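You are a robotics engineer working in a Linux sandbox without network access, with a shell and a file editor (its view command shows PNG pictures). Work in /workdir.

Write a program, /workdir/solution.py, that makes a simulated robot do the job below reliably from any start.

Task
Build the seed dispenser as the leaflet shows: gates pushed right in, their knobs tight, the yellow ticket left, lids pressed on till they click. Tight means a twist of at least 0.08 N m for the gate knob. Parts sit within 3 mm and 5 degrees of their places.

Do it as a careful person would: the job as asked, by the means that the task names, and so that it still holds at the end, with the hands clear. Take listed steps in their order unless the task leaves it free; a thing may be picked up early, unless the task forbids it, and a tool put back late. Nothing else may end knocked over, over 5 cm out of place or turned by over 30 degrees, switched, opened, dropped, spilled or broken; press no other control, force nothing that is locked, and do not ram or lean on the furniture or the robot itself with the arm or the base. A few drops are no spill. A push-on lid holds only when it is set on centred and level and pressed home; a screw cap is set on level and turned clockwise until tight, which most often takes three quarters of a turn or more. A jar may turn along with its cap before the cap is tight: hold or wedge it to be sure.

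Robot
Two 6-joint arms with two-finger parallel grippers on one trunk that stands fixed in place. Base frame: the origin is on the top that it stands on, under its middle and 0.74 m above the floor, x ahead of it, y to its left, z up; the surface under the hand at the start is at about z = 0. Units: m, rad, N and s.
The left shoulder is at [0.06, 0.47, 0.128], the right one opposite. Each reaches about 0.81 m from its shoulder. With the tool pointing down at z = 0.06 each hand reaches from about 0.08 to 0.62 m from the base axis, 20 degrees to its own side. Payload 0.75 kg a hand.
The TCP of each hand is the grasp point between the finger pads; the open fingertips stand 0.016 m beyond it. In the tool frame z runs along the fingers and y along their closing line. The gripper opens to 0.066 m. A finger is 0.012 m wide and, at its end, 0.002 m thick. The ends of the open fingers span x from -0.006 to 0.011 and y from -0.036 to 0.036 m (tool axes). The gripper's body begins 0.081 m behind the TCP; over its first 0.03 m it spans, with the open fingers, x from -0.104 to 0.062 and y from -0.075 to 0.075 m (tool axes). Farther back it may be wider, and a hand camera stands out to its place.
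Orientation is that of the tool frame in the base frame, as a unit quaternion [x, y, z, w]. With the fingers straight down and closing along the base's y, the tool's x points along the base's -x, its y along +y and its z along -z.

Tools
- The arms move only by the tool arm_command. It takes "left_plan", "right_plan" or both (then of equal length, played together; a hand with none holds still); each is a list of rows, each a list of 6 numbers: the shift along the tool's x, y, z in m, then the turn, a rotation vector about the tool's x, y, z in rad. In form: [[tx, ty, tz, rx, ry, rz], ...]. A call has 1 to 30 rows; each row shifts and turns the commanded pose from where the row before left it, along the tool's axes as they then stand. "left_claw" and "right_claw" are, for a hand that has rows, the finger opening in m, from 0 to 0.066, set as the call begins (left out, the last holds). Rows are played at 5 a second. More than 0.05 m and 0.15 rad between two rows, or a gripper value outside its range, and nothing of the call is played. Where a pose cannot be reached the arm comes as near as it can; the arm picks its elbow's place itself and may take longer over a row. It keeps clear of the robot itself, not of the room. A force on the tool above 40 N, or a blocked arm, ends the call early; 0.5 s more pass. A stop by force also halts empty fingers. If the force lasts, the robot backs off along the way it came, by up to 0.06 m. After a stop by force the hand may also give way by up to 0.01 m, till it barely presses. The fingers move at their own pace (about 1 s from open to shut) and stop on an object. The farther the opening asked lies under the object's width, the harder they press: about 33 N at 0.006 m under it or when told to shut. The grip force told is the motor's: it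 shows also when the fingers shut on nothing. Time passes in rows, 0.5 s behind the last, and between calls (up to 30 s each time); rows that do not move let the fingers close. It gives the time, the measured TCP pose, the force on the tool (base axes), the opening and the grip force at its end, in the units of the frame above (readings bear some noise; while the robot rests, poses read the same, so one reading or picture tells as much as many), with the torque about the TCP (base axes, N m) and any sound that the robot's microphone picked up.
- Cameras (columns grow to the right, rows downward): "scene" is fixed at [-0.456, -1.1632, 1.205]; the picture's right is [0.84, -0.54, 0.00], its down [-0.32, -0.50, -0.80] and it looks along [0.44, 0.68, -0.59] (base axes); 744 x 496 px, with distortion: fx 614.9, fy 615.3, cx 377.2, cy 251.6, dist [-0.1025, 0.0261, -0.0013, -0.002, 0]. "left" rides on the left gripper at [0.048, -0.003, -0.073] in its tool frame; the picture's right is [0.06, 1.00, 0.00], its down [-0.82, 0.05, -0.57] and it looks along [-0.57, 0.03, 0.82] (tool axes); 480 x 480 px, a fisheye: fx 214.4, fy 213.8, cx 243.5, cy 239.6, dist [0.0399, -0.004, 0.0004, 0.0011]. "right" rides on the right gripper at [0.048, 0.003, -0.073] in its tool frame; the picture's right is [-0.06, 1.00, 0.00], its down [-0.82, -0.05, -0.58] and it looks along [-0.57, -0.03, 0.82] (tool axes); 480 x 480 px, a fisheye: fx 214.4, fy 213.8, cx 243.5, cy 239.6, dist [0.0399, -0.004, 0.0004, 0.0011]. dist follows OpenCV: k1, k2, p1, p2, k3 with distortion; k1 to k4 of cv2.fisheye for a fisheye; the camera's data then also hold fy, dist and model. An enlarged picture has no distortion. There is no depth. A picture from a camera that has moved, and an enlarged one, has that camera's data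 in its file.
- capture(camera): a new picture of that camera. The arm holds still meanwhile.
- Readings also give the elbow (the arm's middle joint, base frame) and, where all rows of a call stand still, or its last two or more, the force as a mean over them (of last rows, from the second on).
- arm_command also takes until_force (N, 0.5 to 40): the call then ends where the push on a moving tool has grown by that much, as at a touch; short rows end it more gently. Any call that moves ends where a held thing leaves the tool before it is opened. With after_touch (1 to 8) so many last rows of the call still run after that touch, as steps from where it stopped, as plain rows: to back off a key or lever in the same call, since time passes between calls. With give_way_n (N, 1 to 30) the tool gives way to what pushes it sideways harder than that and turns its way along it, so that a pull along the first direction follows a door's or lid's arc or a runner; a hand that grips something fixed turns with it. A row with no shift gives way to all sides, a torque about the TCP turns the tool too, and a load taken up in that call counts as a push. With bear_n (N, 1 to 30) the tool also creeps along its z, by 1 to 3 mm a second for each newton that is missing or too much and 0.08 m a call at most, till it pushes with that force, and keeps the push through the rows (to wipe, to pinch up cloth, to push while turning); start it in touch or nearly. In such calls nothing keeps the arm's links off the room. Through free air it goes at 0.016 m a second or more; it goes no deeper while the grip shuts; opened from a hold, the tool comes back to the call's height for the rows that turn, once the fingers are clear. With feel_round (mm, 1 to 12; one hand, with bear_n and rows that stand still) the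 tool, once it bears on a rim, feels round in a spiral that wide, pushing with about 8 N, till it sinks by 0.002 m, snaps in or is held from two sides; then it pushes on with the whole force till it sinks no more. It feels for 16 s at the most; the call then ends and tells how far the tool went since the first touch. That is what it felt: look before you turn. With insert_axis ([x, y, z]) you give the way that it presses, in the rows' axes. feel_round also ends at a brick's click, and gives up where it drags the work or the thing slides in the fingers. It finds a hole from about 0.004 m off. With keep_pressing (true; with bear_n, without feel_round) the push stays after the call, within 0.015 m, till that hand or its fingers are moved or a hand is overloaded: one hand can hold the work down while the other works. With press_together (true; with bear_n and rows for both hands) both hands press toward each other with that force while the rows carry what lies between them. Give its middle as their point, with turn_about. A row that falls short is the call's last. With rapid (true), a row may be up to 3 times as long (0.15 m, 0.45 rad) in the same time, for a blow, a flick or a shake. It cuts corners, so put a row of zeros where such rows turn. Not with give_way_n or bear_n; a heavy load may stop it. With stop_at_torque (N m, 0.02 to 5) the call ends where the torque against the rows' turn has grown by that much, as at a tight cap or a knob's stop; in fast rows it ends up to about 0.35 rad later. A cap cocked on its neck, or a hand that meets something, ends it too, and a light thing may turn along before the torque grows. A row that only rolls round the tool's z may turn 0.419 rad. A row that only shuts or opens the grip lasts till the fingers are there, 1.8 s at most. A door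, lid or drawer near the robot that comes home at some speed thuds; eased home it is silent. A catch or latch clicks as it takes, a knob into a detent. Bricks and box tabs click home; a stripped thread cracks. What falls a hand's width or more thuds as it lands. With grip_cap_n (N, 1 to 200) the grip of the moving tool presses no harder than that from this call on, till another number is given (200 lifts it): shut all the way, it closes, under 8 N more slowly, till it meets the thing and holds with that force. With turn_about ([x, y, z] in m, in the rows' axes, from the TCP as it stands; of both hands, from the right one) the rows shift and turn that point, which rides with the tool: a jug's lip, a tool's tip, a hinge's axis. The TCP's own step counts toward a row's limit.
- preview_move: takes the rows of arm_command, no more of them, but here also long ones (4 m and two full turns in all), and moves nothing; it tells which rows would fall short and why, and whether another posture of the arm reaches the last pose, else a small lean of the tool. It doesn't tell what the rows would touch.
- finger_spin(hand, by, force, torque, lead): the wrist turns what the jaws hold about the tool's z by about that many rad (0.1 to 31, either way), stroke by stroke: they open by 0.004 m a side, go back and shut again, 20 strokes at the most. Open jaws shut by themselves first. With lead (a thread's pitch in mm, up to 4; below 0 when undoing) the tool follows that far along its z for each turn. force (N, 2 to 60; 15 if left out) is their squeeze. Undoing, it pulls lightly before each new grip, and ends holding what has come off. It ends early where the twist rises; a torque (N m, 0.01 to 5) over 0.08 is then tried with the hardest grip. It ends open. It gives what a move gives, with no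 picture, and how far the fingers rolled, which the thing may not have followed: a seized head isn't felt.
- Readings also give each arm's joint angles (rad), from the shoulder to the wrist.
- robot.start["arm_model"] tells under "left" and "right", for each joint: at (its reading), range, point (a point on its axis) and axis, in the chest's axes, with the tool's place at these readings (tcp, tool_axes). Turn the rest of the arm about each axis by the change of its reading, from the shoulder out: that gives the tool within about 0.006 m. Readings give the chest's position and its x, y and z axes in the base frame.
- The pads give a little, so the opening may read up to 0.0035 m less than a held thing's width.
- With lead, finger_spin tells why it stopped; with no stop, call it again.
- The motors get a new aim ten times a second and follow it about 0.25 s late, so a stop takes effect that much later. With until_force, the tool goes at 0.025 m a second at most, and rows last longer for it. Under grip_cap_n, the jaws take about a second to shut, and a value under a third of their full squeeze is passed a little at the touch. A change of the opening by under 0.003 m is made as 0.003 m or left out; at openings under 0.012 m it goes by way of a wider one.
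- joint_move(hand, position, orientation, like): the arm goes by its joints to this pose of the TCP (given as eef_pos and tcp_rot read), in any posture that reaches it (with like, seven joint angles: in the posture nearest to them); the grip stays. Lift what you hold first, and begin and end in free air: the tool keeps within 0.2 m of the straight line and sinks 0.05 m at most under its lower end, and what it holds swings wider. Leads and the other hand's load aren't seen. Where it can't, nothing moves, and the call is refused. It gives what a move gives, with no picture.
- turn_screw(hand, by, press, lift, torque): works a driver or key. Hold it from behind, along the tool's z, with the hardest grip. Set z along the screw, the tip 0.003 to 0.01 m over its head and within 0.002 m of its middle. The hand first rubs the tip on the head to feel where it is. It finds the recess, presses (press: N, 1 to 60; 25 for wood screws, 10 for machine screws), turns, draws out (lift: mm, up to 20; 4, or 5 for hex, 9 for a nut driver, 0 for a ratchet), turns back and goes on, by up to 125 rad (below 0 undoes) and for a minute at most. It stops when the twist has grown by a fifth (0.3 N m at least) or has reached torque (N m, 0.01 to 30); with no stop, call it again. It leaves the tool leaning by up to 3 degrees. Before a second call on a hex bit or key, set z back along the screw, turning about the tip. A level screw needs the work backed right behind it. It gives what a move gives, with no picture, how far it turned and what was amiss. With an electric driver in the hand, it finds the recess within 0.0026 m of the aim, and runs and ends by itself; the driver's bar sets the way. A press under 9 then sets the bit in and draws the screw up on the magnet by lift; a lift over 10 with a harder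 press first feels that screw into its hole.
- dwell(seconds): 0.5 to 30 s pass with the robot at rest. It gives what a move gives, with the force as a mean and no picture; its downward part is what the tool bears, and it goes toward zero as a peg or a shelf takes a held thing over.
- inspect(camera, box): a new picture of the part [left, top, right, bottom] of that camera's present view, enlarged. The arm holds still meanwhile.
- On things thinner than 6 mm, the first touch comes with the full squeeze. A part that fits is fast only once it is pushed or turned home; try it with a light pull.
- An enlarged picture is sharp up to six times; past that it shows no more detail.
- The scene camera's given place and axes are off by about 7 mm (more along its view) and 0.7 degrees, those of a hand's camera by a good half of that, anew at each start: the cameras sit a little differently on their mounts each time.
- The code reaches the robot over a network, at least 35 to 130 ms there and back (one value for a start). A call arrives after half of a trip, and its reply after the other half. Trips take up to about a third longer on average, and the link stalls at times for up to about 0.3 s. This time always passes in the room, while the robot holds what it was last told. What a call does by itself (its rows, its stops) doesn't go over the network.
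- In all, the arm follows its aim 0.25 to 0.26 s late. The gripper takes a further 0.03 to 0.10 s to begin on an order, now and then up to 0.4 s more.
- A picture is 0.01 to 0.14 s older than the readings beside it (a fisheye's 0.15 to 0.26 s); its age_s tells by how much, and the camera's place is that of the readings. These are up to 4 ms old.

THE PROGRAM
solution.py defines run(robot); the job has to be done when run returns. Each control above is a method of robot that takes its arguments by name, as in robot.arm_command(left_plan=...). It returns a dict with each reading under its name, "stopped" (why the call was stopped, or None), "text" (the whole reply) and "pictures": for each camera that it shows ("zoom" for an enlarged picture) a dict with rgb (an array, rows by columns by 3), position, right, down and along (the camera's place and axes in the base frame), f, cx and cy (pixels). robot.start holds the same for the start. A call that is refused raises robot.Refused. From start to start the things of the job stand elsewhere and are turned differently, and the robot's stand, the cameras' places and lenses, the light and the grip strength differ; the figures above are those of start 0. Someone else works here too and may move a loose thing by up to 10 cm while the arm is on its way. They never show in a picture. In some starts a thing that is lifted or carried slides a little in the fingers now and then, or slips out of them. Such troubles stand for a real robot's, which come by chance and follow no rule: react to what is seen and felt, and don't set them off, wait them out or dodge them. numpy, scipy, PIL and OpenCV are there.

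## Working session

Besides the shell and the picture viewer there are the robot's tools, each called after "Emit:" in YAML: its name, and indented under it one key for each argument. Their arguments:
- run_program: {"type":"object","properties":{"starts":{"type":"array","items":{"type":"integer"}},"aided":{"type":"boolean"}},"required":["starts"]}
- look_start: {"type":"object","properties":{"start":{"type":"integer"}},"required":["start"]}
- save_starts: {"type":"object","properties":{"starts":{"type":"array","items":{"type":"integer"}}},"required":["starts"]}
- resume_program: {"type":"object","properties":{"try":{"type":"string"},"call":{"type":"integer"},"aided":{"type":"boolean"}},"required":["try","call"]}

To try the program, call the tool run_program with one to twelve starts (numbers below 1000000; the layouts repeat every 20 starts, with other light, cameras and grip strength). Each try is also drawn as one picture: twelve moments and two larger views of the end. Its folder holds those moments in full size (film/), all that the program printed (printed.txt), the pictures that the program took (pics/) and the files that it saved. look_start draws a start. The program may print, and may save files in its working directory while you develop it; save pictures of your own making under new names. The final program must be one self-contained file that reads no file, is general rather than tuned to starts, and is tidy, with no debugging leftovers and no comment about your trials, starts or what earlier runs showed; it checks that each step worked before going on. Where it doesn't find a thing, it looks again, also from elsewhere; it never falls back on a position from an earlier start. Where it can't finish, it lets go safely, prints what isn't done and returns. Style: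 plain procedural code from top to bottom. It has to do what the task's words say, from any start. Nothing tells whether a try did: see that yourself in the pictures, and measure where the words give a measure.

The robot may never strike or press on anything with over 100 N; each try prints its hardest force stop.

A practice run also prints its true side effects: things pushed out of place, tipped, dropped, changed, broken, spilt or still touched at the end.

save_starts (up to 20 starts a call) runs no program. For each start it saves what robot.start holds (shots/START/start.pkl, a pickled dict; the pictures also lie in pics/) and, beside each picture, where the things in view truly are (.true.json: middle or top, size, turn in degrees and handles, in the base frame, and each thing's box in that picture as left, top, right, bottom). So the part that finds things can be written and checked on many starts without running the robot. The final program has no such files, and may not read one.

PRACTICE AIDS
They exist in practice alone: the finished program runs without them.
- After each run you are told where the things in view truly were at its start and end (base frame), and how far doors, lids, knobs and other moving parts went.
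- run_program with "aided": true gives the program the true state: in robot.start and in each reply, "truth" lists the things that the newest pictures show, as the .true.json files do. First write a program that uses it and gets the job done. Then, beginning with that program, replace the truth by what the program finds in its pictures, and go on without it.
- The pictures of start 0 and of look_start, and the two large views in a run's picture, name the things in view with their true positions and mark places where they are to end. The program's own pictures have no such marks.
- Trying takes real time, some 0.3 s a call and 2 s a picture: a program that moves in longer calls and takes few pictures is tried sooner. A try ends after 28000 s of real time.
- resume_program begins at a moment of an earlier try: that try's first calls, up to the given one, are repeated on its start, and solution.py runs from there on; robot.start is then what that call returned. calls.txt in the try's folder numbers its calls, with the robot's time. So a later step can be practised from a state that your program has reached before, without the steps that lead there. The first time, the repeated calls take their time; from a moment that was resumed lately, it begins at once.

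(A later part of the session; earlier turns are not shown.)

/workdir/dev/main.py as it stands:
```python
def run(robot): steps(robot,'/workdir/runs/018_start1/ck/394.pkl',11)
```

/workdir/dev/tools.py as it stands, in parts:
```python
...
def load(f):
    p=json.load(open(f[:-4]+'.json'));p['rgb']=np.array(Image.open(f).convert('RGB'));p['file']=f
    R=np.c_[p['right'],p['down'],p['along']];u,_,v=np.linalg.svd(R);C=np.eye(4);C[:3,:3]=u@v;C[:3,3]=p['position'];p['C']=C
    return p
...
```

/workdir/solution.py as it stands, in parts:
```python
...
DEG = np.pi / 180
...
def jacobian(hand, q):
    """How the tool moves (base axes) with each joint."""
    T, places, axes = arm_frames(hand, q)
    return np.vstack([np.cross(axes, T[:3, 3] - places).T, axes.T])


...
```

```bash
cd /workdir; cat src/j_take.py src/k_fit.py; cat dev/z_dev.py dev/go.sh dev/build.sh
```

```text
# ---------------------------------------------------------------- taking and leaving parts

JUST_TAKEN = spread((1.5, 0.3, 1.5), (1, 2, 1))
SLIDING = spread((1, 0.1, 1), (0.3, 1.2, 0.3))
NUDGED = spread((0.7, 0.7, 0.01), (0.01, 0.01, 0.4))


def about_pinch(name, cov):
    """A covariance about the pinch point, in the tool's axes, told in the axes of the held part."""
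    A = adjoint(inv(PINCH @ state.value[name]))
    return A @ cov @ A.T


def standing_on(name):
    """The thing on the table that carries a part, or the part itself."""
    return name if state.parent[name] in (None,) + HANDS else standing_on(state.parent[name])


def look_at_loose(hand, name):
    """Learns the exact place of a part that is to be taken."""
    base = standing_on(name)
    if state.parent[base] is None:
        loosen(base, NUDGED)
    view = photograph(hand, outline_of(with_contents(base)), 0.1)
    match = sense(view, with_contents(base))
    if not match or match < GOOD_MATCH:
        raise Trouble("the %s is not where it was" % kind_of(name))
    if base != name:
        sense(view, [name])


def look_at_held(view, name):
    return sense(view, [name], spread(0.2, 0.25))


def check_held(hand, name):
    match = look_at_held(photograph(hand, outline_of([name])), name)
    if not match or match < GOOD_MATCH:
        raise Trouble("the %s is not in the hand" % kind_of(name))


def close_on(hand, name, grip, turned):
    """Shuts the fingers on a part, which they draw to their middle and turn their way."""
    set_claw(hand, 0.0)
    if not -0.005 < opening_of(hand) - grip.width < 0.003:
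        raise Trouble("the fingers missed the " + kind_of(name))
    off = untwist(PINCH @ inv(where(hand)) @ where(name) @ turned @ grip.tool @ inv(PINCH)) * [1, 0, 1, 0, 1, 0]
    state.value[name] = inv(PINCH) @ twist(off) @ PINCH @ inv(grip.tool)
    believe(name, hand, state.value[name], about_pinch(name, JUST_TAKEN))
    state.grip[hand] = grip


def grasp(hand, name, grip, turned):
    """Goes to a part, looking again on the way, and shuts the fingers on it."""
    def goal(distance):
        return backed(where(name) @ turned @ grip.tool, distance)

    travel(hand, goal(0.06), claw=grip.opening)
    look_at_loose(hand, name)
    glide(hand, goal(0.03), rest=2)
    look_at_loose(hand, name)
    nudge(hand, goal(0.024))
    nudge(hand, goal(0.019))
    glide(hand, goal(0.003), 0.006)
    steer(hand, goal(0), within=1.2, tries=3)
    close_on(hand, name, grip, turned)


def take(hand, name, grip, turned):
    """Picks a loose part up and lifts it clear."""
    park(other_hand(hand))
    grasp(hand, name, grip, turned)
    glide(hand, raised(where(hand), 0.04), 0.008, rest=2)
    check_held(hand, name)


def relax(hand):
    """Takes the push off the arm, so that it doesn't spring when the fingers open."""
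    send(hand, [state.q[hand]], 0.006)


def withdraw(hand):
    set_claw(hand, state.grip[hand].opening)
    glide(hand, backed(where(hand), 0.045), 0.009, rest=2)


def put_down(hand, name, T):
    """Stands a held part on the table."""
    travel(hand, raised(T, 0.03) @ inv(state.value[name]))
    loosen(name, about_pinch(name, SLIDING))
    check_held(hand, name)
    glide(hand, raised(T, 0.004) @ inv(state.value[name]), 0.006)
    for height in (0.001, -0.0015):
        nudge(hand, raised(T, height) @ inv(state.value[name]))
    relax(hand)
    believe(name, None, level(where(name)), spread((2, 2, 0.2), (0.1, 0.1, 2)))
    withdraw(hand)
    look_at_loose(hand, name)


def hand_over(name, mounting):
    """The right hand draws a flat part from its rack and passes it to the left hand."""
    kind = kind_of(name)
    giving = [(grip.cost, grip) for grip in grips_of(kind, GIVING_GRIPS)]
    _, grip, turned = best_take("right", kind, where(name), giving, obstacles_for("right", other_arm=False))
    if grip is None:
        raise Trouble("no hand can take the " + kind)
    take("right", name, grip, turned)
    meeting = best_meeting(name, mounting)
    if meeting[0] == np.inf:
        raise Trouble("the hands can't meet")
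    travel("right", meeting[1])
    loosen(name, about_pinch(name, SLIDING))
    check_held("right", name)
    grasp("left", name, meeting[2], np.eye(4))
    withdraw("right")
    check_held("left", name)


def fetch(names, seat):
    """Gets one of some like parts into the left hand, held so that it can be mounted. Tells which it is."""
    kind = kind_of(names[0])
    mounting = mounting_grips("left", kind, seat)
    if not mounting:
        raise Trouble("the %s's seat is out of reach" % kind)
    if kind in GIVING_GRIPS:
        hand_over(names[0], mounting)
        return names[0]
    for moves in range(3):
        obstacles = obstacles_for("left", other_arm=False)
        (cost, grip, turned), name = min(((best_take("left", kind, where(n), mounting, obstacles), n) for n in names),
                                         key=lambda take: take[0][0])
        if cost < min(cost for cost, _ in mounting) + 2 + 2 * moves:
            take("left", name, grip, turned)
            return name
        move, other = min(((best_move(n, mounting), n) for n in names), key=lambda move: move[0][0])
        if move[0] < np.inf:
            take(move[1], other, move[2], move[3])
            put_down(move[1], other, move[4])
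    raise Trouble("no hand can take the " + kind)


# ---------------------------------------------------------------- fitting a held part into its seat

STIFFNESS = 1400.0


def tool_for(name, seat, distance):
    return short_of(seat, distance) @ inv(state.value[name])


def offset_from(name, seat):
    """How far a part is from its seat: the distance still to go, the shift aside, and the turn."""
    d = untwist(inv(short_of(seat, 0)) @ where(name))
    return d[:3] @ seat.out, d[:3] - (d[:3] @ seat.out) * seat.out, d[3:]


def shown_share(eye, model, T, bodies):
    points = carry(T, some_points(model))
    clear = ~hidden(some_points(model), carry(inv(T), eye), model["opaque"])
    count = clear.sum()
    for other, U in in_the_way(eye, model, T, bodies):
        clear &= ~hidden(carry(inv(U), points), carry(inv(U), eye), other["opaque"])
    return clear.sum() / max(1, count)


def watch(hand, name, seat):
    """Takes the idle hand to where its camera shows a part go into its seat."""
    worker, model = other_hand(hand), MODELS[kind_of(name)]
    working = [reach_for(worker, tool_for(name, seat, d)) for d in (seat.depth + 0.005, 0.02)]
    busy = [body for q in working for body in hand_bodies(true_tool(worker, q), 0.066) + link_bodies(worker, q)]
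    obstacles = obstacles_for(hand, extra=busy)
    T = short_of(seat, seat.depth)
    target = carry(T, middle_of(model) * [1, 1, 0.5])
    choices = []
    for yaw in range(0, 121, 15):
        for tilt in (40, 55, 70, 85):
            for distance in (0.18, 0.24, 0.3):
                tool = pointing(*target, yaw_of(T) + (yaw if hand == "right" else -yaw), tilt) @ pose(-0.045, 0, 0.073 - distance)
                q = joints_to(hand, tool)
                if q is not None and q[2] > 0.6:
                    choices.append((abs(yaw - 50) / 150 + abs(tilt - 62) / 150 + distance, q, tool))
    usable = []
    for cost, q, tool in choices:
        if arm_clearance(hand, q, obstacles, 0.066, 0.03) > 0.024:
            eye = carry(tool, state.value[hand + " camera"][:3, 3])
            cost -= shown_share(eye, model, T, thing_bodies([name]) + busy[:3])
            cost -= shown_share(eye, MODELS[kind_of(seat.holder)], where(seat.holder), thing_bodies([name, seat.holder]))
            usable.append((cost, q, tool))
    for _, q, tool in sorted(usable, key=lambda c: c[0])[:6]:
        if find_path(hand, q) is not None:
            return travel(hand, tool, claw=0.066)


def look_at_joint(name, seat):
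    """Looks at a part and its seat with both cameras. Tells how well the part matched."""
    built = [thing for thing in with_contents("foot") if thing != name]
    near = [seat.holder] + [thing for thing in with_contents(seat.holder) if thing not in (name, seat.holder)]
    views = [photograph(hand, outline_of([name] + near)) for hand in HANDS if not state.parked[hand]]
    for view in views:
        sense(view, built)
        if seat.holder != "foot":
            sense(view, near)
    return sense_together(views, name)


def tip_of(name, seat):
    """The middle of the end of a held part that goes in first, in the tool frame."""
    return carry(state.value[name], np.where(seat.out < 0, MODELS[kind_of(name)]["high"], 0))


def line_up(hand, name, seat):
    """Brings a held part's tip to just before the mouth of its seat, by the pictures."""
    loosen("foot", NUDGED)
    loosen(name, about_pinch(name, SLIDING))
    if look_at_joint(name, seat) < GOOD_MATCH:
        raise Trouble("the %s is not in the hand" % kind_of(name))
    glide(hand, raised(tool_for(name, seat, seat.depth + 0.013), seat.steps[0, 1]), 0.006)
    nudge(hand, raised(tool_for(name, seat, seat.depth + 0.009), seat.steps[0, 1]), tip_of(name, seat))
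    look_at_joint(name, seat)


def advance(hand, name, seat, distance, aside=(0, 0, 0)):
    """A short move to that far from the seat, but never back."""
    distance = min(distance, offset_from(name, seat)[0])
    nudge(hand, short_of(seat, distance) @ pose(*aside) @ inv(state.value[name]), tip_of(name, seat))


def enter_mouth(hand, name, seat):
    """Leads the tip into the mouth. Tells whether it went in."""
    for before, high in seat.steps:
        advance(hand, name, seat, seat.depth + before, (0, 0, high))
    return offset_from(name, seat)[0] < seat.depth + seat.steps[-2, 0] - 0.0002


def press(hand, seat, force):
    way = -where(seat.holder)[:3, :3] @ seat.out
    send(hand, [joints_for(hand, pose(*way * force / STIFFNESS) @ tool_at(hand, state.aim[hand]))], 0.003, rest=1)


def mount(kind, side):
    seat, hand = seat_for(kind, side), "left"
    names = [name for name in state.things if kind_of(name) == kind and name not in state.mounted.values()]
    name = fetch(["ticket 1" if side > 0 else "ticket 2"] if kind == "ticket" else names, seat)
    install(hand, name, seat)
    state.mounted[kind, side] = name


def install(hand, name, seat):
    travel(hand, raised(tool_for(name, seat, seat.approach), seat.steps[0, 1]))
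    if seat.approach > seat.depth + 0.03:
        look_at_joint(name, seat)
        steer(hand, tool_for(name, seat, seat.approach - 0.005), within=2)
        glide(hand, tool_for(name, seat, seat.depth + 0.027), 0.008)
    watch(other_hand(hand), name, seat)
    for attempt in range(4):
        line_up(hand, name, seat)
        if enter_mouth(hand, name, seat):
            break
        relax(hand)
        look_at_joint(name, seat)
        glide(hand, tool_for(name, seat, seat.depth + 0.02), 0.006, rest=2)
    else:
        raise Trouble("the %s won't go in" % kind_of(name))
    if kind_of(name) == "knob":
        checkpoint("on stud")
        look_at_joint(name, seat)
        r = note(state.robot.finger_spin(hand=hand, by=31, force=20, torque=0.12, lead=1.0))
        print(r["text"], [k for k in r])
        lose_aim(hand)
        look_at_joint(name, seat)
        return 1 / 0
    glide(hand, tool_for(name, seat, seat.drop), 0.004)
    if seat.force:
        press(hand, seat, seat.force)
    relax(hand)
    believe(name, seat.holder, inv(where(seat.holder)) @ where(name) @ pose(0, 0, -seat.drop), spread(1.5, 1.2))
    withdraw(hand)
    look_at_joint(name, seat)
    to_go, aside, skewed = offset_from(name, seat)
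    if abs(to_go) > 0.002 or np.linalg.norm(aside) > 0.0025 or np.linalg.norm(skewed) > 3 * DEG:
        raise Trouble("the %s is not in its place" % kind_of(name))
    believe(name, seat.holder, seat.pose, spread(0.4, 0.4))


# ================================================================ dev instrumentation
import time, pickle, os, traceback
from PIL import Image
np.set_printoptions(precision=2,suppress=True,linewidth=200)
DEV=SimpleNamespace(calls=0,shots=[],t0=time.time(),cpu0=time.process_time(),moves=[],n=0,verbose=False)
U6=np.array([1e3,1e3,1e3,1/DEG,1/DEG,1/DEG])
class Counted:
    def __init__(s,r): s.r=r; s.start=r.start; s.Refused=r.Refused
    def __getattr__(s,k):
        f=getattr(s.r,k)
        def g(**a):
            DEV.calls+=1; r=f(**a)
            if k!='inspect':
                extra=[l for l in r['text'].split('\n') if not l.startswith(('clock','left_','right_','chest','left joints','right joints','truth'))]
                if extra: log('   >',k,' | '.join(extra)[:400])
            return r
        return g
def log(*a): print('[%d %.0fs]'%(DEV.calls,state.reply['clock'] if hasattr(state,'reply') else 0),*a,flush=True)
def show(T): return np.r_[T[:3,3]*1e3,Rotation.from_matrix(T[:3,:3]).as_euler('ZYX',degrees=True)[::-1]]
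def draw(view,model,T,label,prior=None):
    im=(255*(view['rgb']/255.)**.75).astype(np.uint8)[::-1,::-1].copy()
    C=where(view['hand']+' camera') if 'eye0' not in view else view['eye0']
    for P,col in ((prior,(0,255,255)),(T,(255,0,0))):
        if P is None: continue
        s=sight(view,model,inv(C)@P)
        for x,y in np.round(479-s['uv']).astype(int)[::1 if P is T else 4]: im[y,x]=col
    cv2.putText(im,label,(3,14),0,.45,(255,0,255),1)
    DEV.n+=1;os.makedirs('ov',exist_ok=True);Image.fromarray(im).save('ov/%04d_%d.jpg'%(DEV.n,DEV.calls),quality=92)
_accept=accept
def accept(view,name,found,floor,centre):
    d=untwist(inv(where(name))@found['pose']);sd=np.sqrt(np.diag(relative(name,view['hand']+' camera')[1]))
    log('  accept #%d'%DEV.n,view['hand'][0],name,'m=%.2f n=%d'%(found['match'],found['count']),'d',(d*U6).round(1),'sd',(sd*U6).round(1))
    _accept(view,name,found,floor,centre)
_sense=sense
def sense(view,names,*a,**k):
    DEV.last=None;m=_sense(view,names,*a,**k)
    if m is None or m<=GOOD_MATCH: log('  NO MATCH #%d'%DEV.n,view['hand'][0],names,m)
    return m
_fit_in=fit_in
def fit_in(view,model,T,cov,blockers,start=None):
    f=_fit_in(view,model,T,cov,blockers,start)
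    if not getattr(DEV,'quiet',0): draw(view,model,f['pose'],'%d %s m=%.2f n=%d'%(DEV.n+1,view['hand'],f['match'],f['count']),T)
    return f
_guesses=guesses
def guesses(view,model,*a):
    DEV.quiet=1;r=_guesses(view,model,*a);DEV.quiet=0
    log('  guesses',['%.2f/%.1f@%d,%d,%d'%(f['match'],f['share'],*show(f['pose'])[[0,1,5]]) for f in r])
    if r: draw(view,model,r[0]['pose'],'%d sweep %.2f'%(DEV.n+1,r[0]['match']))
    return r
_send=send
def send(hand,path,*a,**k):
    q0=state.q[hand];_send(hand,path,*a,**k)
    if DEV.verbose:
        s=DEV.verbose
        if state.parent[s[0]]==hand: o=offset_from(*s);log('    mv go %.1f aside %s turn %s F %s M %s e %s op %.1f'%(o[0]*1e3,(o[1]*1e3).round(1),(o[2]/DEG).round(1),state.reply[hand+'_force'],state.reply[hand+'_moment'],((state.aim[hand]-state.q[hand])/DEG).round(1),opening_of(hand)*1e3))
    DEV.moves.append((DEV.calls,hand,q0,state.q[hand],state.aim[hand],state.reply[hand+'_force'],state.reply[hand+'_moment']))
def report():
    for n in state.slot:
        if n=='probe': continue
        v=state.value[n];sd=np.sqrt(np.diag(state.cov)[state.slot[n]])
        if v.ndim==1: print('  ',n.ljust(14),v/DEG,sd/DEG)
        else: print('  ',n.ljust(14),str(state.parent[n]).ljust(9),show(v).round(1),(sd*U6).round(1))
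def checkpoint(tag):
    os.makedirs('ck',exist_ok=True)
    pickle.dump({k:v for k,v in vars(state).items() if k!='robot'},open('ck/%d.pkl'%DEV.calls,'wb'))
    log('CHECKPOINT',tag,'call',DEV.calls,'real %.0f cpu %.0f'%(time.time()-DEV.t0,time.process_time()-DEV.cpu0))
def restore(robot,path):
    vars(state).update(pickle.load(open(path,'rb')));state.robot=robot
    for k,v in dict(way={h:np.zeros(6) for h in HANDS},unsure=set(),grip={}).items(): vars(state).setdefault(k,v)
    if not state.mounted: state.mounted={('foot',0):'foot'}
    for (k,s),n in state.mounted.items():
        if k in('bracket','spout'): state.value[n]=seat_for(k,s).pose
    DEV.calls=int(os.path.basename(path)[:-4]);note(robot.start)
def finish():
    pickle.dump(DEV.moves,open('moves.pkl','wb'));log('END real %.0f cpu %.0f'%(time.time()-DEV.t0,time.process_time()-DEV.cpu0))
def wrap(fname,before=None,after=None):
    f=globals()[fname]
    def g(*a,**k):
        if before: before(*a,**k)
        r=f(*a,**k)
        if after: after(r,*a,**k)
        return r
    globals()[fname]=g
def gdesc(g):
    T=g.tool@inv(PINCH);return 'grip %s yaw %d tilt %d'%((T[:3,3]*1e3).round(),round(np.degrees(np.arctan2(T[1,1],T[0,1]))-90+180)%360-180,round(np.degrees(np.arccos(-T[2,2]))))
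def osum(name,seat):
    o=offset_from(name,seat);return 'go %.1f aside %s turn %s'%(o[0]*1e3,(o[1]*1e3).round(1),(o[2]/DEG).round(1))
wrap('grasp',lambda h,n,g,t:log('GRASP',h,n,gdesc(g),show(where(n)).round()),lambda r,h,n,g,t:log('  opening %.1f'%(opening_of(h)*1e3),'grip',state.reply[h+'_gripper_force']))
wrap('check_held',None,lambda r,h,n:log('  in hand',show(PINCH@state.value[n]@state.grip[h].tool@inv(PINCH)).round(1)))
wrap('put_down',lambda h,n,T:log('PUT',h,n,show(T).round()))
def _inst(h,n,s): DEV.verbose=(n,s);checkpoint('holding '+n)
wrap('install',_inst)
wrap('look_at_joint',None,lambda r,n,s:log('  LOOK',n,'m=%.2f'%r,osum(n,s)))
wrap('enter_mouth',None,lambda r,h,n,s:log('ENTER',n,r,osum(n,s)))
wrap('mount',lambda k,s:log('STEP',k,s),lambda r,k,s:checkpoint('done %s %d'%(k,s)))
def _ph(v,*a,**k):
    os.makedirs('ph',exist_ok=True)
    pickle.dump(({k:v for k,v in vars(state).items() if k not in('robot','reply')},{k:x for k,x in state.reply.items() if k!='pictures'},{k:x for k,x in v.items() if k not in('tone',)}),open('ph/%d.pkl'%DEV.calls,'wb'))
wrap('photograph',None,_ph)
def steps(robot,ck,last=99):
    robot=Counted(robot)
    try:
        if ck: restore(robot,ck)
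        else: start_beliefs(robot);refresh();survey();checkpoint('survey')
        for kind,side in LEAFLET[:last]:
            if (kind,side) in state.mounted: continue
            if held_in('left'):
                n=held_in('left')[0];install('left',n,seat_for(kind,side));state.mounted[kind,side]=n;checkpoint('done')
            else: mount(kind,side)
    except Exception: traceback.print_exc()
    finish()
#!/bin/bash
# go.sh RUN CALL LAST : dev build that resumes from a checkpoint
if [ "$1" = "-" ]; then ck=None; else ck="'$(ls -d /workdir/runs/$1*|head -1)/ck/$2.pkl'"; fi
echo "def run(robot): steps(robot,$ck,${3:-99})" > /workdir/dev/main.py
/workdir/dev/build.sh z_dev.py main.py; python -m py_compile /workdir/solution.py
#!/bin/bash
# build.sh [dev files...]
cd /workdir/src; cat [a-y]_*.py $(for f in "$@"; do echo /workdir/dev/$f; done) > /workdir/solution.py
```

```bash
cd /workdir; ls; ls runs; cat dev/exp5.py dev/plan_test.py dev/mock.py dev/ov.sh dev/ph.py; ls *.png /tmp/*.png 2>/dev/null | head -50
```

```text
__pycache__
dev
pics
runs
shots
solution.py
src
start0
002_start1
003_start1
004_start1
005_start1
006_start1
007_start1
008_start1
009_start1
010_start1
011_start1
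012_start1
013_start1
014_start1
015_start1
016_start1
017_start1
018_start1
019_start1
020_start1
021_start1
022_start1
def run(robot):
    robot=Counted(robot);restore(robot,'/workdir/runs/020_start1/ck/508.pkl')
    h,n='left','knob 1';seat=seat_for('knob',-1)
    def st(t): log(t,'z %.1f'%(offset_from(n,seat)[0]*1e3),'xy',(inv(short_of(seat,0))@where(h))[:2,3]*1e3,'q6 %.3f'%state.q[h][5],'e',((state.aim[h]-state.q[h])/DEG).round(2),'M',state.reply['left_moment'],'op %.1f'%(opening_of(h)*1e3),state.reply['stopped'])
    loosen(n,spread(1,1));look_at_joint(n,seat);st('start')
    for d in(5,4):
        advance(h,n,seat,d*MM);st('down')
    def roll(a,step,**k):
        c=int(np.ceil(abs(a)/step));r=note(robot.arm_command(left_plan=[[0,0,0,0,0,a/c]]*c,**k));state.aim[h]=state.aim[h]-np.r_[0,0,0,0,0,a];return r['stopped']
    for stroke in range(10):
        s=roll(state.aim[h][5]+2.8,.3 if stroke<5 else .19,stop_at_torque=.1);st('roll')
        if s: break
        if stroke==0: relax(h)
        set_claw(h,.038);st('open')
        roll(state.aim[h][5]-2.8,.41);st('back')
        v=photograph('right',carry(short_of(seat,0),corners_of(MODELS['knob'])),.15)
        set_claw(h,0);st('shut')
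    print(state.reply['text'])
    state.aim[h]=state.q[h]
    v=photograph('right',carry(short_of(seat,0),corners_of(MODELS['knob'])),.15)
    for k in range(3): send(h,[state.aim[h]]);st('rest')
    for k in range(25):
        if state.q[h][5]<-2.9:
            set_claw(h,.038);roll(-2,.4);set_claw(h,0)
        roll(.03 if k<15 else .1,.05);st('more')
    v=photograph('right',carry(short_of(seat,0),corners_of(MODELS['knob'])),.15)
    set_claw(h,.04);finish()
import sys;sys.path.insert(0,'/workdir/dev')
from mock import *
S.sense=lambda *a,**k:.8
oc=S.close_on
def co(h,n,g,t): state.robot.o[h]=g.width;sc=S.set_claw;S.set_claw=lambda h,o:sc(h,g.width);oc(h,n,g,t);S.set_claw=sc;out.append('%s:%s'%(h[0],n))
S.close_on=co
S.press=lambda *a:None
S.slack=lambda h,c:np.zeros(6)
pd=S.put_down
def p(h,n,T): out.append('@%d,%d,%d'%tuple(show(T)[[0,1,5]]));pd(h,n,T)
S.put_down=p
lj=S.look_at_joint
def l(n,s):
    if state.parked['right']: out.append('NOWATCH')
    return lj(n,s)
S.look_at_joint=l
for n in map(int,sys.argv[1:]):
    try: r=setup(n)
    except Exception as e: print(n,'setup',repr(e));continue
    out=[];t=time.time()
    try:
        for kind,side in LEAFLET: S.mount(kind,side)
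    except Trouble as e: out.append('FAIL %s'%e);traceback.print_exc(limit=-3)
    print(n,'cpu %.0fs sim %.0f calls %d pics %d'%(time.time()-t,r.t,r.calls,r.pics),' '.join(out))
# kinematic stand-in for the robot, to test the planning offline
import sys,pickle,json,traceback,time
sys.path.insert(0,'/workdir')
import numpy as np
import solution as S
from solution import *
class Mock:
    class Refused(Exception): pass
    def __init__(s,n):
        s.start=pickle.load(open('/workdir/shots/%d/start.pkl'%n,'rb'));s.q={h:read_joints(s.start,h) for h in HANDS};s.T={h:tool_at(h,s.q[h]) for h in HANDS};s.o={h:.066 for h in HANDS};s.t=0;s.calls=0;s.pics=0
    def reply(s):
        r={'stopped':None,'text':'','clock':s.t}
        for h in HANDS:
            q=joints_for(h,s.T[h]);q=s.q[h] if q is None else q;s.q[h]=q
            r.update({h+'_joint angles':np.insert(q,2,0),h+'_eef_pos':s.T[h][:3,3],h+'_opening':s.o[h],h+'_force':[0,0,0],h+'_moment':[0,0,0]})
        return r
    def arm_command(s,**a):
        s.calls+=1;s.t+=.6
        for h in HANDS:
            assert len(a.get(h+'_plan',[]))<=30
            for row in a.get(h+'_plan',[]):
                assert np.linalg.norm(row[:3])<.05 and np.linalg.norm(row[3:])<.15,row
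                s.T[h]=s.T[h]@twist(np.array(row));s.t+=.2
            if h+'_claw' in a: s.o[h]=a[h+'_claw']
        return s.reply()
    def inspect(s,camera,box):
        s.pics+=1;assert box[2]>box[0] and box[3]>box[1]
        return {'pictures':{'zoom':dict(rgb=np.full((480,480,3),100,np.uint8),f=400,cx=240,cy=400)}}
NAMES={'dispenser foot':'foot','bin bracket':'bracket','spill pan':'pan','spill grid':'grid','side panel':'panel','spout housing':'spout','slide gate':'gate','seed hopper':'hopper','hopper pane':'pane','chia price ticket':'ticket 1','flax price ticket':'ticket 2'}
def setup(n):
    r=Mock(n);start_beliefs(r);refresh();state.parked={h:False for h in HANDS};state.unknown=[]
    tr=json.load(open('/workdir/shots/%d/pics/000_scene.true.json'%n))['things'];by={}
    for t in tr: by.setdefault(NAMES.get(t['name'],t['name']),[]).append(pose(t['centre'][0],t['centre'][1],0,t['yaw']+90))
    for k in('foot','pan','grid','bracket'): enter(k,by[k][0])
    for k,dx in(('spout',.005),('gate',0),('hopper',.0047)):
        for i,T in enumerate(by[k]): enter('%s %d'%(k,i+1),T@pose(dx))
    T=by['panel'][0].copy();T[:3,3]=(by['panel'][0][:3,3]+by['panel'][1][:3,3])/2;enter('block',T)
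    enter('rack',by['ticket 1'][0]@pose(.06))
    g=min(by['gate'],key=lambda T:T[1,3])[:3,3]
    for i in(1,2): enter('lid %d'%i,pose(g[0]-.03,g[1]-.02-.08*i,0,0));enter('knob %d'%i,pose(g[0]-.05+.05*i-.05,g[1]-.27,0,0))
    for h in HANDS: park(h)
    return r
def mount_now(name,kind,side,seat):
    believe(name,seat.holder,seat.pose,spread(.3,.3));state.mounted[kind,side]=name
def from_ck(path,n=1):
    r=Mock(n);vars(state).update(pickle.load(open(path,'rb')));state.robot=r
    for h in HANDS: r.q[h]=state.aim[h];r.T[h]=tool_at(h,state.aim[h]);r.o[h]=opening_of(h)
    refresh();return r
def show(T): return np.r_[T[:3,3]*1e3,Rotation.from_matrix(T[:3,:3]).as_euler('ZYX',degrees=True)[::-1]].round(1)
#!/bin/bash
# ov.sh run cols scale n1 n2 ...
r=$(ls -d /workdir/runs/$1*|head -1); c=$2; s=$3; shift 3; rm -f /tmp/a.png
python /workdir/dev/mont.py /tmp/a.png $c $s $(for n in "$@"; do ls $r/ov/$(printf %04d $n)_*; done)
import sys,pickle,glob
sys.path.insert(0,'/workdir');sys.path.insert(0,'/workdir/dev')
import numpy as np
import solution as S
def ph(run,call):
    st,rep,v=pickle.load(open(glob.glob('/workdir/runs/%03d_*/ph/%d.pkl'%(run,call))[0],'rb'))
    vars(S.state).update(st);S.state.reply=rep;S.refresh()
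    return S.prepare(v)
def ob(run,call,name):
    v=ph(run,call);return [v,S.inv(S.where(v['hand']+' camera'))@S.where(name)]
/tmp/a.png
/tmp/b.png
/tmp/c.png
```

View /workdir/start0/pics/000_scene.png

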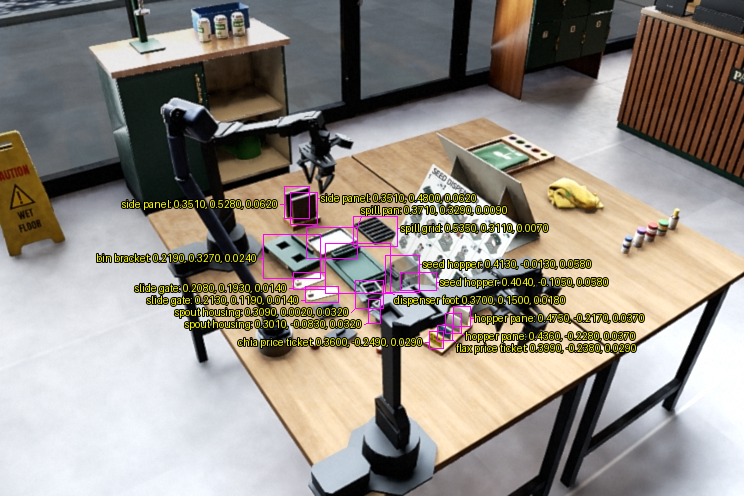

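```bash
cd /workdir; ls pics | head -30; ls runs/002_start1 runs/003_start1 runs/003_start1/pics | head -80
```

```text
runs/002_start1:
pics

runs/003_start1:
calls.txt
film
film.png
pics
printed.txt
solution.py

runs/003_start1/pics:
000_left.json
000_left.png
000_right.json
000_right.png
000_scene.json
000_scene.png
001_zoom.json
001_zoom.png
002_zoom.json
002_zoom.png
003_zoom.json
003_zoom.png
004_zoom.json
004_zoom.png
005_zoom.json
005_zoom.png
006_zoom.json
006_zoom.png
```

```bash
cd /workdir; cat dev/sub.py; grep -v accept runs/022_start1/printed.txt | cut -c1-220 | head -90
```

```text
def sub(f,a,b):
    f='/workdir/src/'+f if not f.startswith('/') else f
    s=open(f).read();assert s.count(a)==1,(f,s.count(a),a);open(f,'w').write(s.replace(a,b))
[510 661s]   LOOK knob 1 m=0.74 go 7.5 aside [-0.2 -0.6  0. ] turn [ 0.8 -1.7 -0.6]
[510 661s] start z 7.5 xy [-2.97 -0.61] q6 1.038 e [-0.32 -0.97 -0.05  0.    0.08 -0.24] M [-0.02, 0.06, 0.0] op 25.0 None
[511 662s] down z 7.6 xy [-2.59  0.04] q6 1.038 e [-0.48 -0.9   0.32  0.33 -0.23 -0.31] M [0.09, 0.03, 0.0] op 25.0 None
[512 663s] down z 7.1 xy [-2.21 -0.3 ] q6 1.038 e [-0.49 -0.85  0.82  0.3  -0.51 -0.35] M [0.23, -0.01, 0.02] op 25.0 None
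[513 666s] roll z 6.7 xy [-0.85  1.6 ] q6 -2.784 e [-0.22 -0.45  0.09  0.1  -0.15 -0.92] M [0.1, 0.03, 0.04] op 25.0 None
[516 669s] open z 7.0 xy [-1.34  1.94] q6 -2.782 e [-0.02 -0.03  0.12 -0.01 -0.27 -0.11] M [-0.12, -0.1, 0.03] op 37.9 None
[517 672s] back z 7.3 xy [-2.41  0.67] q6 2.796 e [-0.24 -0.05  0.21  0.17 -0.22  0.23] M [0.04, -0.02, -0.02] op 37.9 None
[520 674s] shut z 7.1 xy [-2.61  0.88] q6 2.803 e [-0.24 -0.1   0.28  0.11 -0.3  -0.17] M [-0.09, -0.08, 0.01] op 24.8 None
[521 679s] roll z 6.6 xy [-2.18  0.74] q6 -2.789 e [-0.21 -0.13  0.23  0.12 -0.16 -0.63] M [0.05, 0.08, 0.01] op 24.8 None
[523 681s] open z 6.6 xy [-2.19  0.65] q6 -2.796 e [-0.22 -0.13  0.24  0.12 -0.15 -0.23] M [-0.11, -0.1, 0.0] op 37.8 None
[524 684s] back z 5.5 xy [-2.98  0.94] q6 2.800 e [-0.22 -0.14  0.04  0.   -0.18  0.  ] M [-0.01, 0.02, 0.01] op 37.8 None
[527 686s] shut z 5.2 xy [-2.59  0.39] q6 2.803 e [-0.22 -0.1  -0.09  0.    0.13 -0.17] M [0.12, 0.09, 0.02] op 24.4 None
[528 691s] roll z 6.5 xy [-1.79  0.93] q6 -2.789 e [-0.19 -0.14  0.23  0.19 -0.15 -0.63] M [0.03, 0.13, 0.0] op 24.4 None
[530 692s] open z 6.6 xy [-1.9   0.75] q6 -2.794 e [-0.19 -0.14  0.25  0.13 -0.14 -0.34] M [-0.06, -0.11, 0.01] op 37.5 None
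[531 696s] back z 5.2 xy [-2.61  0.55] q6 2.798 e [-0.25 -0.17  0.05  0.11 -0.04  0.11] M [0.02, -0.01, 0.01] op 37.5 None
[534 698s] shut z 5.4 xy [-2.97  0.82] q6 2.801 e [-0.23 -0.21  0.15  0.   -0.26 -0.06] M [-0.09, -0.05, 0.02] op 24.4 None
[535 702s] roll z 5.2 xy [-2.31  1.12] q6 -2.789 e [-0.19 -0.22  0.13  0.09 -0.21 -0.63] M [-0.06, 0.09, 0.04] op 24.4 None
[537 704s] open z 5.2 xy [-2.05  0.44] q6 -2.793 e [-0.2  -0.19  0.07  0.08  0.05 -0.4 ] M [0.09, 0.09, 0.0] op 38.5 None
[538 707s] back z 5.7 xy [-3.61  0.04] q6 2.796 e [-0.34 -0.21  0.2   0.   -0.22  0.23] M [0.03, 0.03, 0.0] op 38.5 None
[541 710s] shut z 5.5 xy [-3.44 -0.55] q6 2.801 e [-0.36 -0.18  0.11 -0.    0.03 -0.06] M [0.14, 0.06, -0.01] op 24.4 None
[542 714s] roll z 5.2 xy [-2.14  1.09] q6 -2.789 e [-0.21 -0.18  0.05  0.18 -0.1  -0.63] M [-0.06, -0.02, 0.01] op 24.4 None
[544 716s] open z 5.2 xy [-2.18  0.73] q6 -2.798 e [-0.21 -0.2   0.08  0.12 -0.05 -0.11] M [-0.08, -0.11, 0.01] op 38.5 None
[545 720s] back z 6.4 xy [-2.36  0.88] q6 2.800 e [-0.22 -0.19  0.3   0.12 -0.3   0.  ] M [0.09, 0.08, -0.02] op 38.5 None
[548 722s] shut z 6.3 xy [-2.39  0.61] q6 2.801 e [-0.23 -0.21  0.32  0.11 -0.26 -0.06] M [-0.06, -0.11, -0.01] op 24.4 None
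[549 728s] roll z 5.6 xy [-1.86  1.11] q6 -2.793 e [-0.19 -0.21  0.18  0.19 -0.18 -0.4 ] M [-0.01, -0.07, 0.0] op 24.4 None
[551 730s] open z 5.9 xy [-2.24  1.51] q6 -2.800 e [-0.19 -0.2   0.22  0.19 -0.37  0.  ] M [-0.06, -0.08, 0.0] op 38.4 None
[552 733s] back z 4.8 xy [-1.91  0.8 ] q6 2.793 e [-0.18 -0.24  0.08  0.13 -0.03  0.4 ] M [0.08, 0.04, 0.03] op 38.4 None
[555 736s] shut z 4.7 xy [-2.38  1.11] q6 2.794 e [-0.21 -0.24  0.06  0.12 -0.17  0.34] M [-0.08, -0.11, -0.02] op 24.4 None
[556 742s] roll z 4.7 xy [-2.11  1.51] q6 -2.793 e [-0.15 -0.23  0.04  0.1  -0.2  -0.4 ] M [0.06, 0.04, 0.08] op 24.4 None
[558 744s] open z 4.7 xy [-2.12  1.42] q6 -2.798 e [-0.15 -0.23  0.05  0.1  -0.18 -0.11] M [0.08, 0.05, 0.01] op 38.4 None
[559 748s] back z 6.7 xy [-2.68  0.61] q6 2.798 e [-0.22 -0.22  0.41  0.   -0.39  0.11] M [0.05, 0.08, 0.01] op 38.4 None
[562 750s] shut z 6.7 xy [-2.58  0.49] q6 2.798 e [-0.22 -0.26  0.48  0.   -0.42  0.11] M [-0.03, -0.09, 0.0] op 24.4 None
[563 750s]    > arm_command stopped in row 3 (left hand): the torque grew by the amount asked; the commanded pose is now the measured one
[563 751s] roll z 6.7 xy [-3.64 -0.05] q6 2.489 e [  -0.31   -0.29    0.53   -0.1    -0.5  -303.04] M [-0.14, -0.13, -0.18] op 24.3 stopped in row 3 (left hand): the torque grew by the amount asked; the commanded pose is
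clock: 750.7
left_eef_pos: [0.3589, 0.0572, 0.1768]
left_tcp_rot: [-0.695, 0.719, -0.002, 0.013]
left_force: [-3.2, 4.1, -2.4]
left_moment: [-0.14, -0.13, -0.18]
left_opening: 0.0243
left_gripper_force: 33.0
left_joint angles: [0.955, 0.565, 0.0, 0.916, -0.026, 1.66, 2.489]
left_elbow: [0.182, 0.2983, 0.35]
right_eef_pos: [0.2552, -0.0391, 0.2703]
right_tcp_rot: [-0.33, 0.739, 0.242, 0.535]
right_force: [-0.1, -0.2, -0.5]
right_moment: [-0.01, 0.02, 0.01]
right_opening: 0.066
right_gripper_force: 0.0
right_joint angles: [1.335, -0.148, 0.0, 2.063, -1.545, 0.463, 1.71]
right_elbow: [0.0632, -0.456, 0.4341]
left joints allow a turn about the tool's z of: [5.411, -0.524]
chest position: [-0.0002, 0.0002, 0.1279]
chest axes: [[1.0, 0.0, 0.0], [0.0, 1.0, 0.0], [0.0, 0.0, 1.0]]
stopped in row 3 (left hand): the torque grew by the amount asked; the commanded pose is now the measured one
[565 752s] rest z 6.8 xy [-3.74 -0.13] q6 2.489 e [-0.01  0.01  0.01 -0.01  0.    0.  ] M [-0.13, -0.1, -0.16] op 24.3 None
[566 752s] rest z 6.9 xy [-3.86 -0.11] q6 2.491 e [-0.02 -0.02  0.07 -0.01 -0.09 -0.11] M [-0.17, -0.05, -0.15] op 24.3 None
[567 753s] rest z 6.9 xy [-3.86 -0.2 ] q6 2.491 e [-0.03 -0.03  0.08 -0.01 -0.07 -0.11] M [-0.17, -0.07, -0.11] op 24.4 None
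[568 754s] more z 6.5 xy [-3.49 -1.23] q6 2.480 e [-0.05 -0.02  0.   -0.02  0.3  -1.2 ] M [-0.08, -0.02, -0.04] op 24.4 None
[569 755s] more z 6.3 xy [-3.34 -0.57] q6 2.449 e [-0.04 -0.02 -0.04  0.1   0.2  -1.15] M [0.04, -0.09, 0.04] op 24.4 None
[570 755s] more z 6.4 xy [-3.32  0.1 ] q6 2.435 e [ 0.03 -0.   -0.05  0.01  0.06 -2.06] M [-0.1, -0.15, 0.11] op 24.4 None
[571 756s] more z 6.4 xy [-3.3   0.65] q6 2.409 e [ 0.08 -0.03 -0.01 -0.01 -0.11 -2.29] M [0.05, -0.02, 0.19] op 24.4 None
[572 757s] more z 6.2 xy [-3.31  0.24] q6 2.393 e [ 0.06  0.03 -0.14 -0.02  0.11 -3.09] M [0.18, 0.11, 0.35] op 24.4 None
[573 758s] more z 6.7 xy [-3.7   0.89] q6 2.365 e [ 0.06  0.05 -0.09 -0.02 -0.14 -3.21] M [0.07, 0.01, 0.39] op 24.3 None
[574 758s] more z 6.6 xy [-3.82  0.59] q6 2.340 e [ 0.07  0.05 -0.09 -0.13 -0.09 -3.5 ] M [0.18, 0.11, 0.44] op 24.3 None
[575 759s] more z 6.6 xy [-4.04  0.4 ] q6 2.320 e [-0.01  0.04 -0.09 -0.   -0.08 -4.07] M [0.04, 0.13, 0.43] op 24.3 None
[576 760s] more z 6.5 xy [-4.07 -0.1 ] q6 2.288 e [ 0.    0.02 -0.1  -0.11  0.04 -3.95] M [0.13, 0.07, 0.49] op 24.3 None
[577 761s] more z 6.4 xy [-4.19 -0.29] q6 2.265 e [-0.06  0.01 -0.09 -0.    0.05 -4.35] M [-0.01, 0.17, 0.5] op 24.3 None
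[578 762s] more z 6.6 xy [-4.59 -0.25] q6 2.206 e [-0.1   0.02 -0.06 -0.01 -0.04 -2.69] M [0.04, 0.19, 0.29] op 24.1 None
[579 762s] more z 6.5 xy [-4.59 -0.56] q6 2.204 e [-0.11  0.02 -0.08 -0.02  0.05 -4.3 ] M [0.21, 0.14, 0.46] op 24.1 None
[580 763s] more z 6.6 xy [-4.49 -0.24] q6 2.187 e [-0.04  0.01 -0.06 -0.13 -0.03 -5.04] M [0.12, 0.21, 0.63] op 24.1 None
[581 764s] more z 6.7 xy [-5.1  -0.98] q6 2.129 e [-0.19  0.07 -0.11 -0.01  0.11 -3.44] M [0.07, 0.1, 0.36] op 24.0 None
[582 765s] more z 6.8 xy [-5.32 -0.54] q6 2.105 e [-0.15  0.05 -0.07 -0.1  -0.07 -3.78] M [-0.26, -0.04, 0.44] op 23.8 None
[583 766s] more z 6.9 xy [-6.06 -1.42] q6 2.026 e [-0.27  0.07 -0.07 -0.11  0.04 -4.98] M [-0.21, -0.12, 0.56] op 23.7 None
[584 767s] more z 7.7 xy [-7.18 -1.87] q6 1.888 e [-0.4   0.06  0.07 -0.11 -0.16 -2.81] M [-0.18, -0.06, 0.29] op 22.6 None
[585 768s] more z 7.9 xy [-7.81 -2.42] q6 1.819 e [-0.49  0.07  0.1  -0.13 -0.14 -4.58] M [-0.16, -0.12, 0.51] op 22.1 None
[586 769s] more z 7.6 xy [-9.29 -3.54] q6 1.686 e [-0.7   0.06  0.06 -0.12 -0.06 -2.69] M [0.02, 0.01, 0.24] op 20.1 None
[587 769s]    > arm_command stopped in row 2 (left hand): the held thing left the tool; the commanded pose is now the measured one
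[587 770s] more z 7.9 xy [-16.38  -7.27] q6 1.559 e [-1.48  0.13 -0.01 -0.4  -0.16 -1.15] M [-0.1, -0.1, 0.02] op 0.0 stopped in row 2 (left hand): the held thing left the tool; the commanded pose is now the measured one
[588 771s] more z 7.8 xy [-16.64  -8.1 ] q6 1.464 e [-1.55  0.1   0.03 -0.42 -0.04 -1.43] M [-0.05, -0.11, -0.01] op 0.0 None
[589 772s] more z 7.8 xy [-16.64  -8.41] q6 1.365 e [-1.56  0.11  0.02 -0.43  0.06 -1.49] M [0.0, -0.1, 0.02] op 0.0 None
[590 773s] more z 7.4 xy [-17.05  -8.07] q6 1.262 e [-1.54  0.11 -0.06 -0.53 -0.02 -1.32] M [-0.09, -0.09, -0.01] op 0.0 None
[591 774s] more z 7.4 xy [-17.18  -8.17] q6 1.166 e [-1.57  0.11 -0.06 -0.5  -0.02 -1.55] M [0.05, 0.03, 0.01] op 0.0 None
[592 775s] more z 7.4 xy [-17.37  -8.17] q6 1.066 e [-1.59  0.11 -0.07 -0.51 -0.03 -1.55] M [0.07, 0.05, 0.06] op 0.0 None
[595 777s] END real 183 cpu 1
```

```bash
cd /workdir; dev/build.sh; cat > /tmp/k.py <<'E'
import sys,pickle,glob
sys.path.insert(0,'/workdir')
from solution import *
np.set_printoptions(precision=2,suppress=True,linewidth=200)
E=[];T=[]
for f in sorted(glob.glob('runs/0[12]*/moves.pkl')):
    for c,h,q0,q,aim,F,M in pickle.load(open(f,'rb')):
        if h!='left': continue
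        E.append(aim-q);T.append(jacobian(h,q).T@np.r_[F,M])
E=np.array(E);T=np.array(T);print(E.shape)
for j in range(6):
    k=np.abs(E[:,j])<5*DEG
    A=np.c_[E[k,j],np.ones(k.sum())];s=np.linalg.lstsq(A,T[k,j],rcond=None)[0]
    print(j,s,np.std(T[k,j]-A@s),np.percentile(E[k,j]/DEG,[1,50,99]),np.corrcoef(E[k,j],T[k,j])[0,1])
E
python /tmp/k.py; grep -v accept runs/016_start1/printed.txt | cut -c1-200 | grep -B3 -A12 "ENTER" | head -70
```

```text
(955, 6)
0 [-24.07  -0.  ] 0.359242897785711 [-0.83 -0.14  0.41] -0.2847746140741483
1 [-30.33  -0.27] 0.9877983561490155 [-1.57  0.04  0.81] -0.32194220274507657
2 [-128.6    -0.14] 0.8977142315685758 [-0.87  0.1   0.89] -0.7018264253800245
3 [-1.    0.02] 0.14700888531038944 [-0.9   0.1   0.76] -0.034082663599329446
4 [12.96 -0.02] 0.818342361237515 [-0.8  -0.17  0.56] 0.07378774664277303
5 [-0.84  0.  ] 0.026152977959857184 [-0.92 -0.1   0.65] -0.18596936919963744
```

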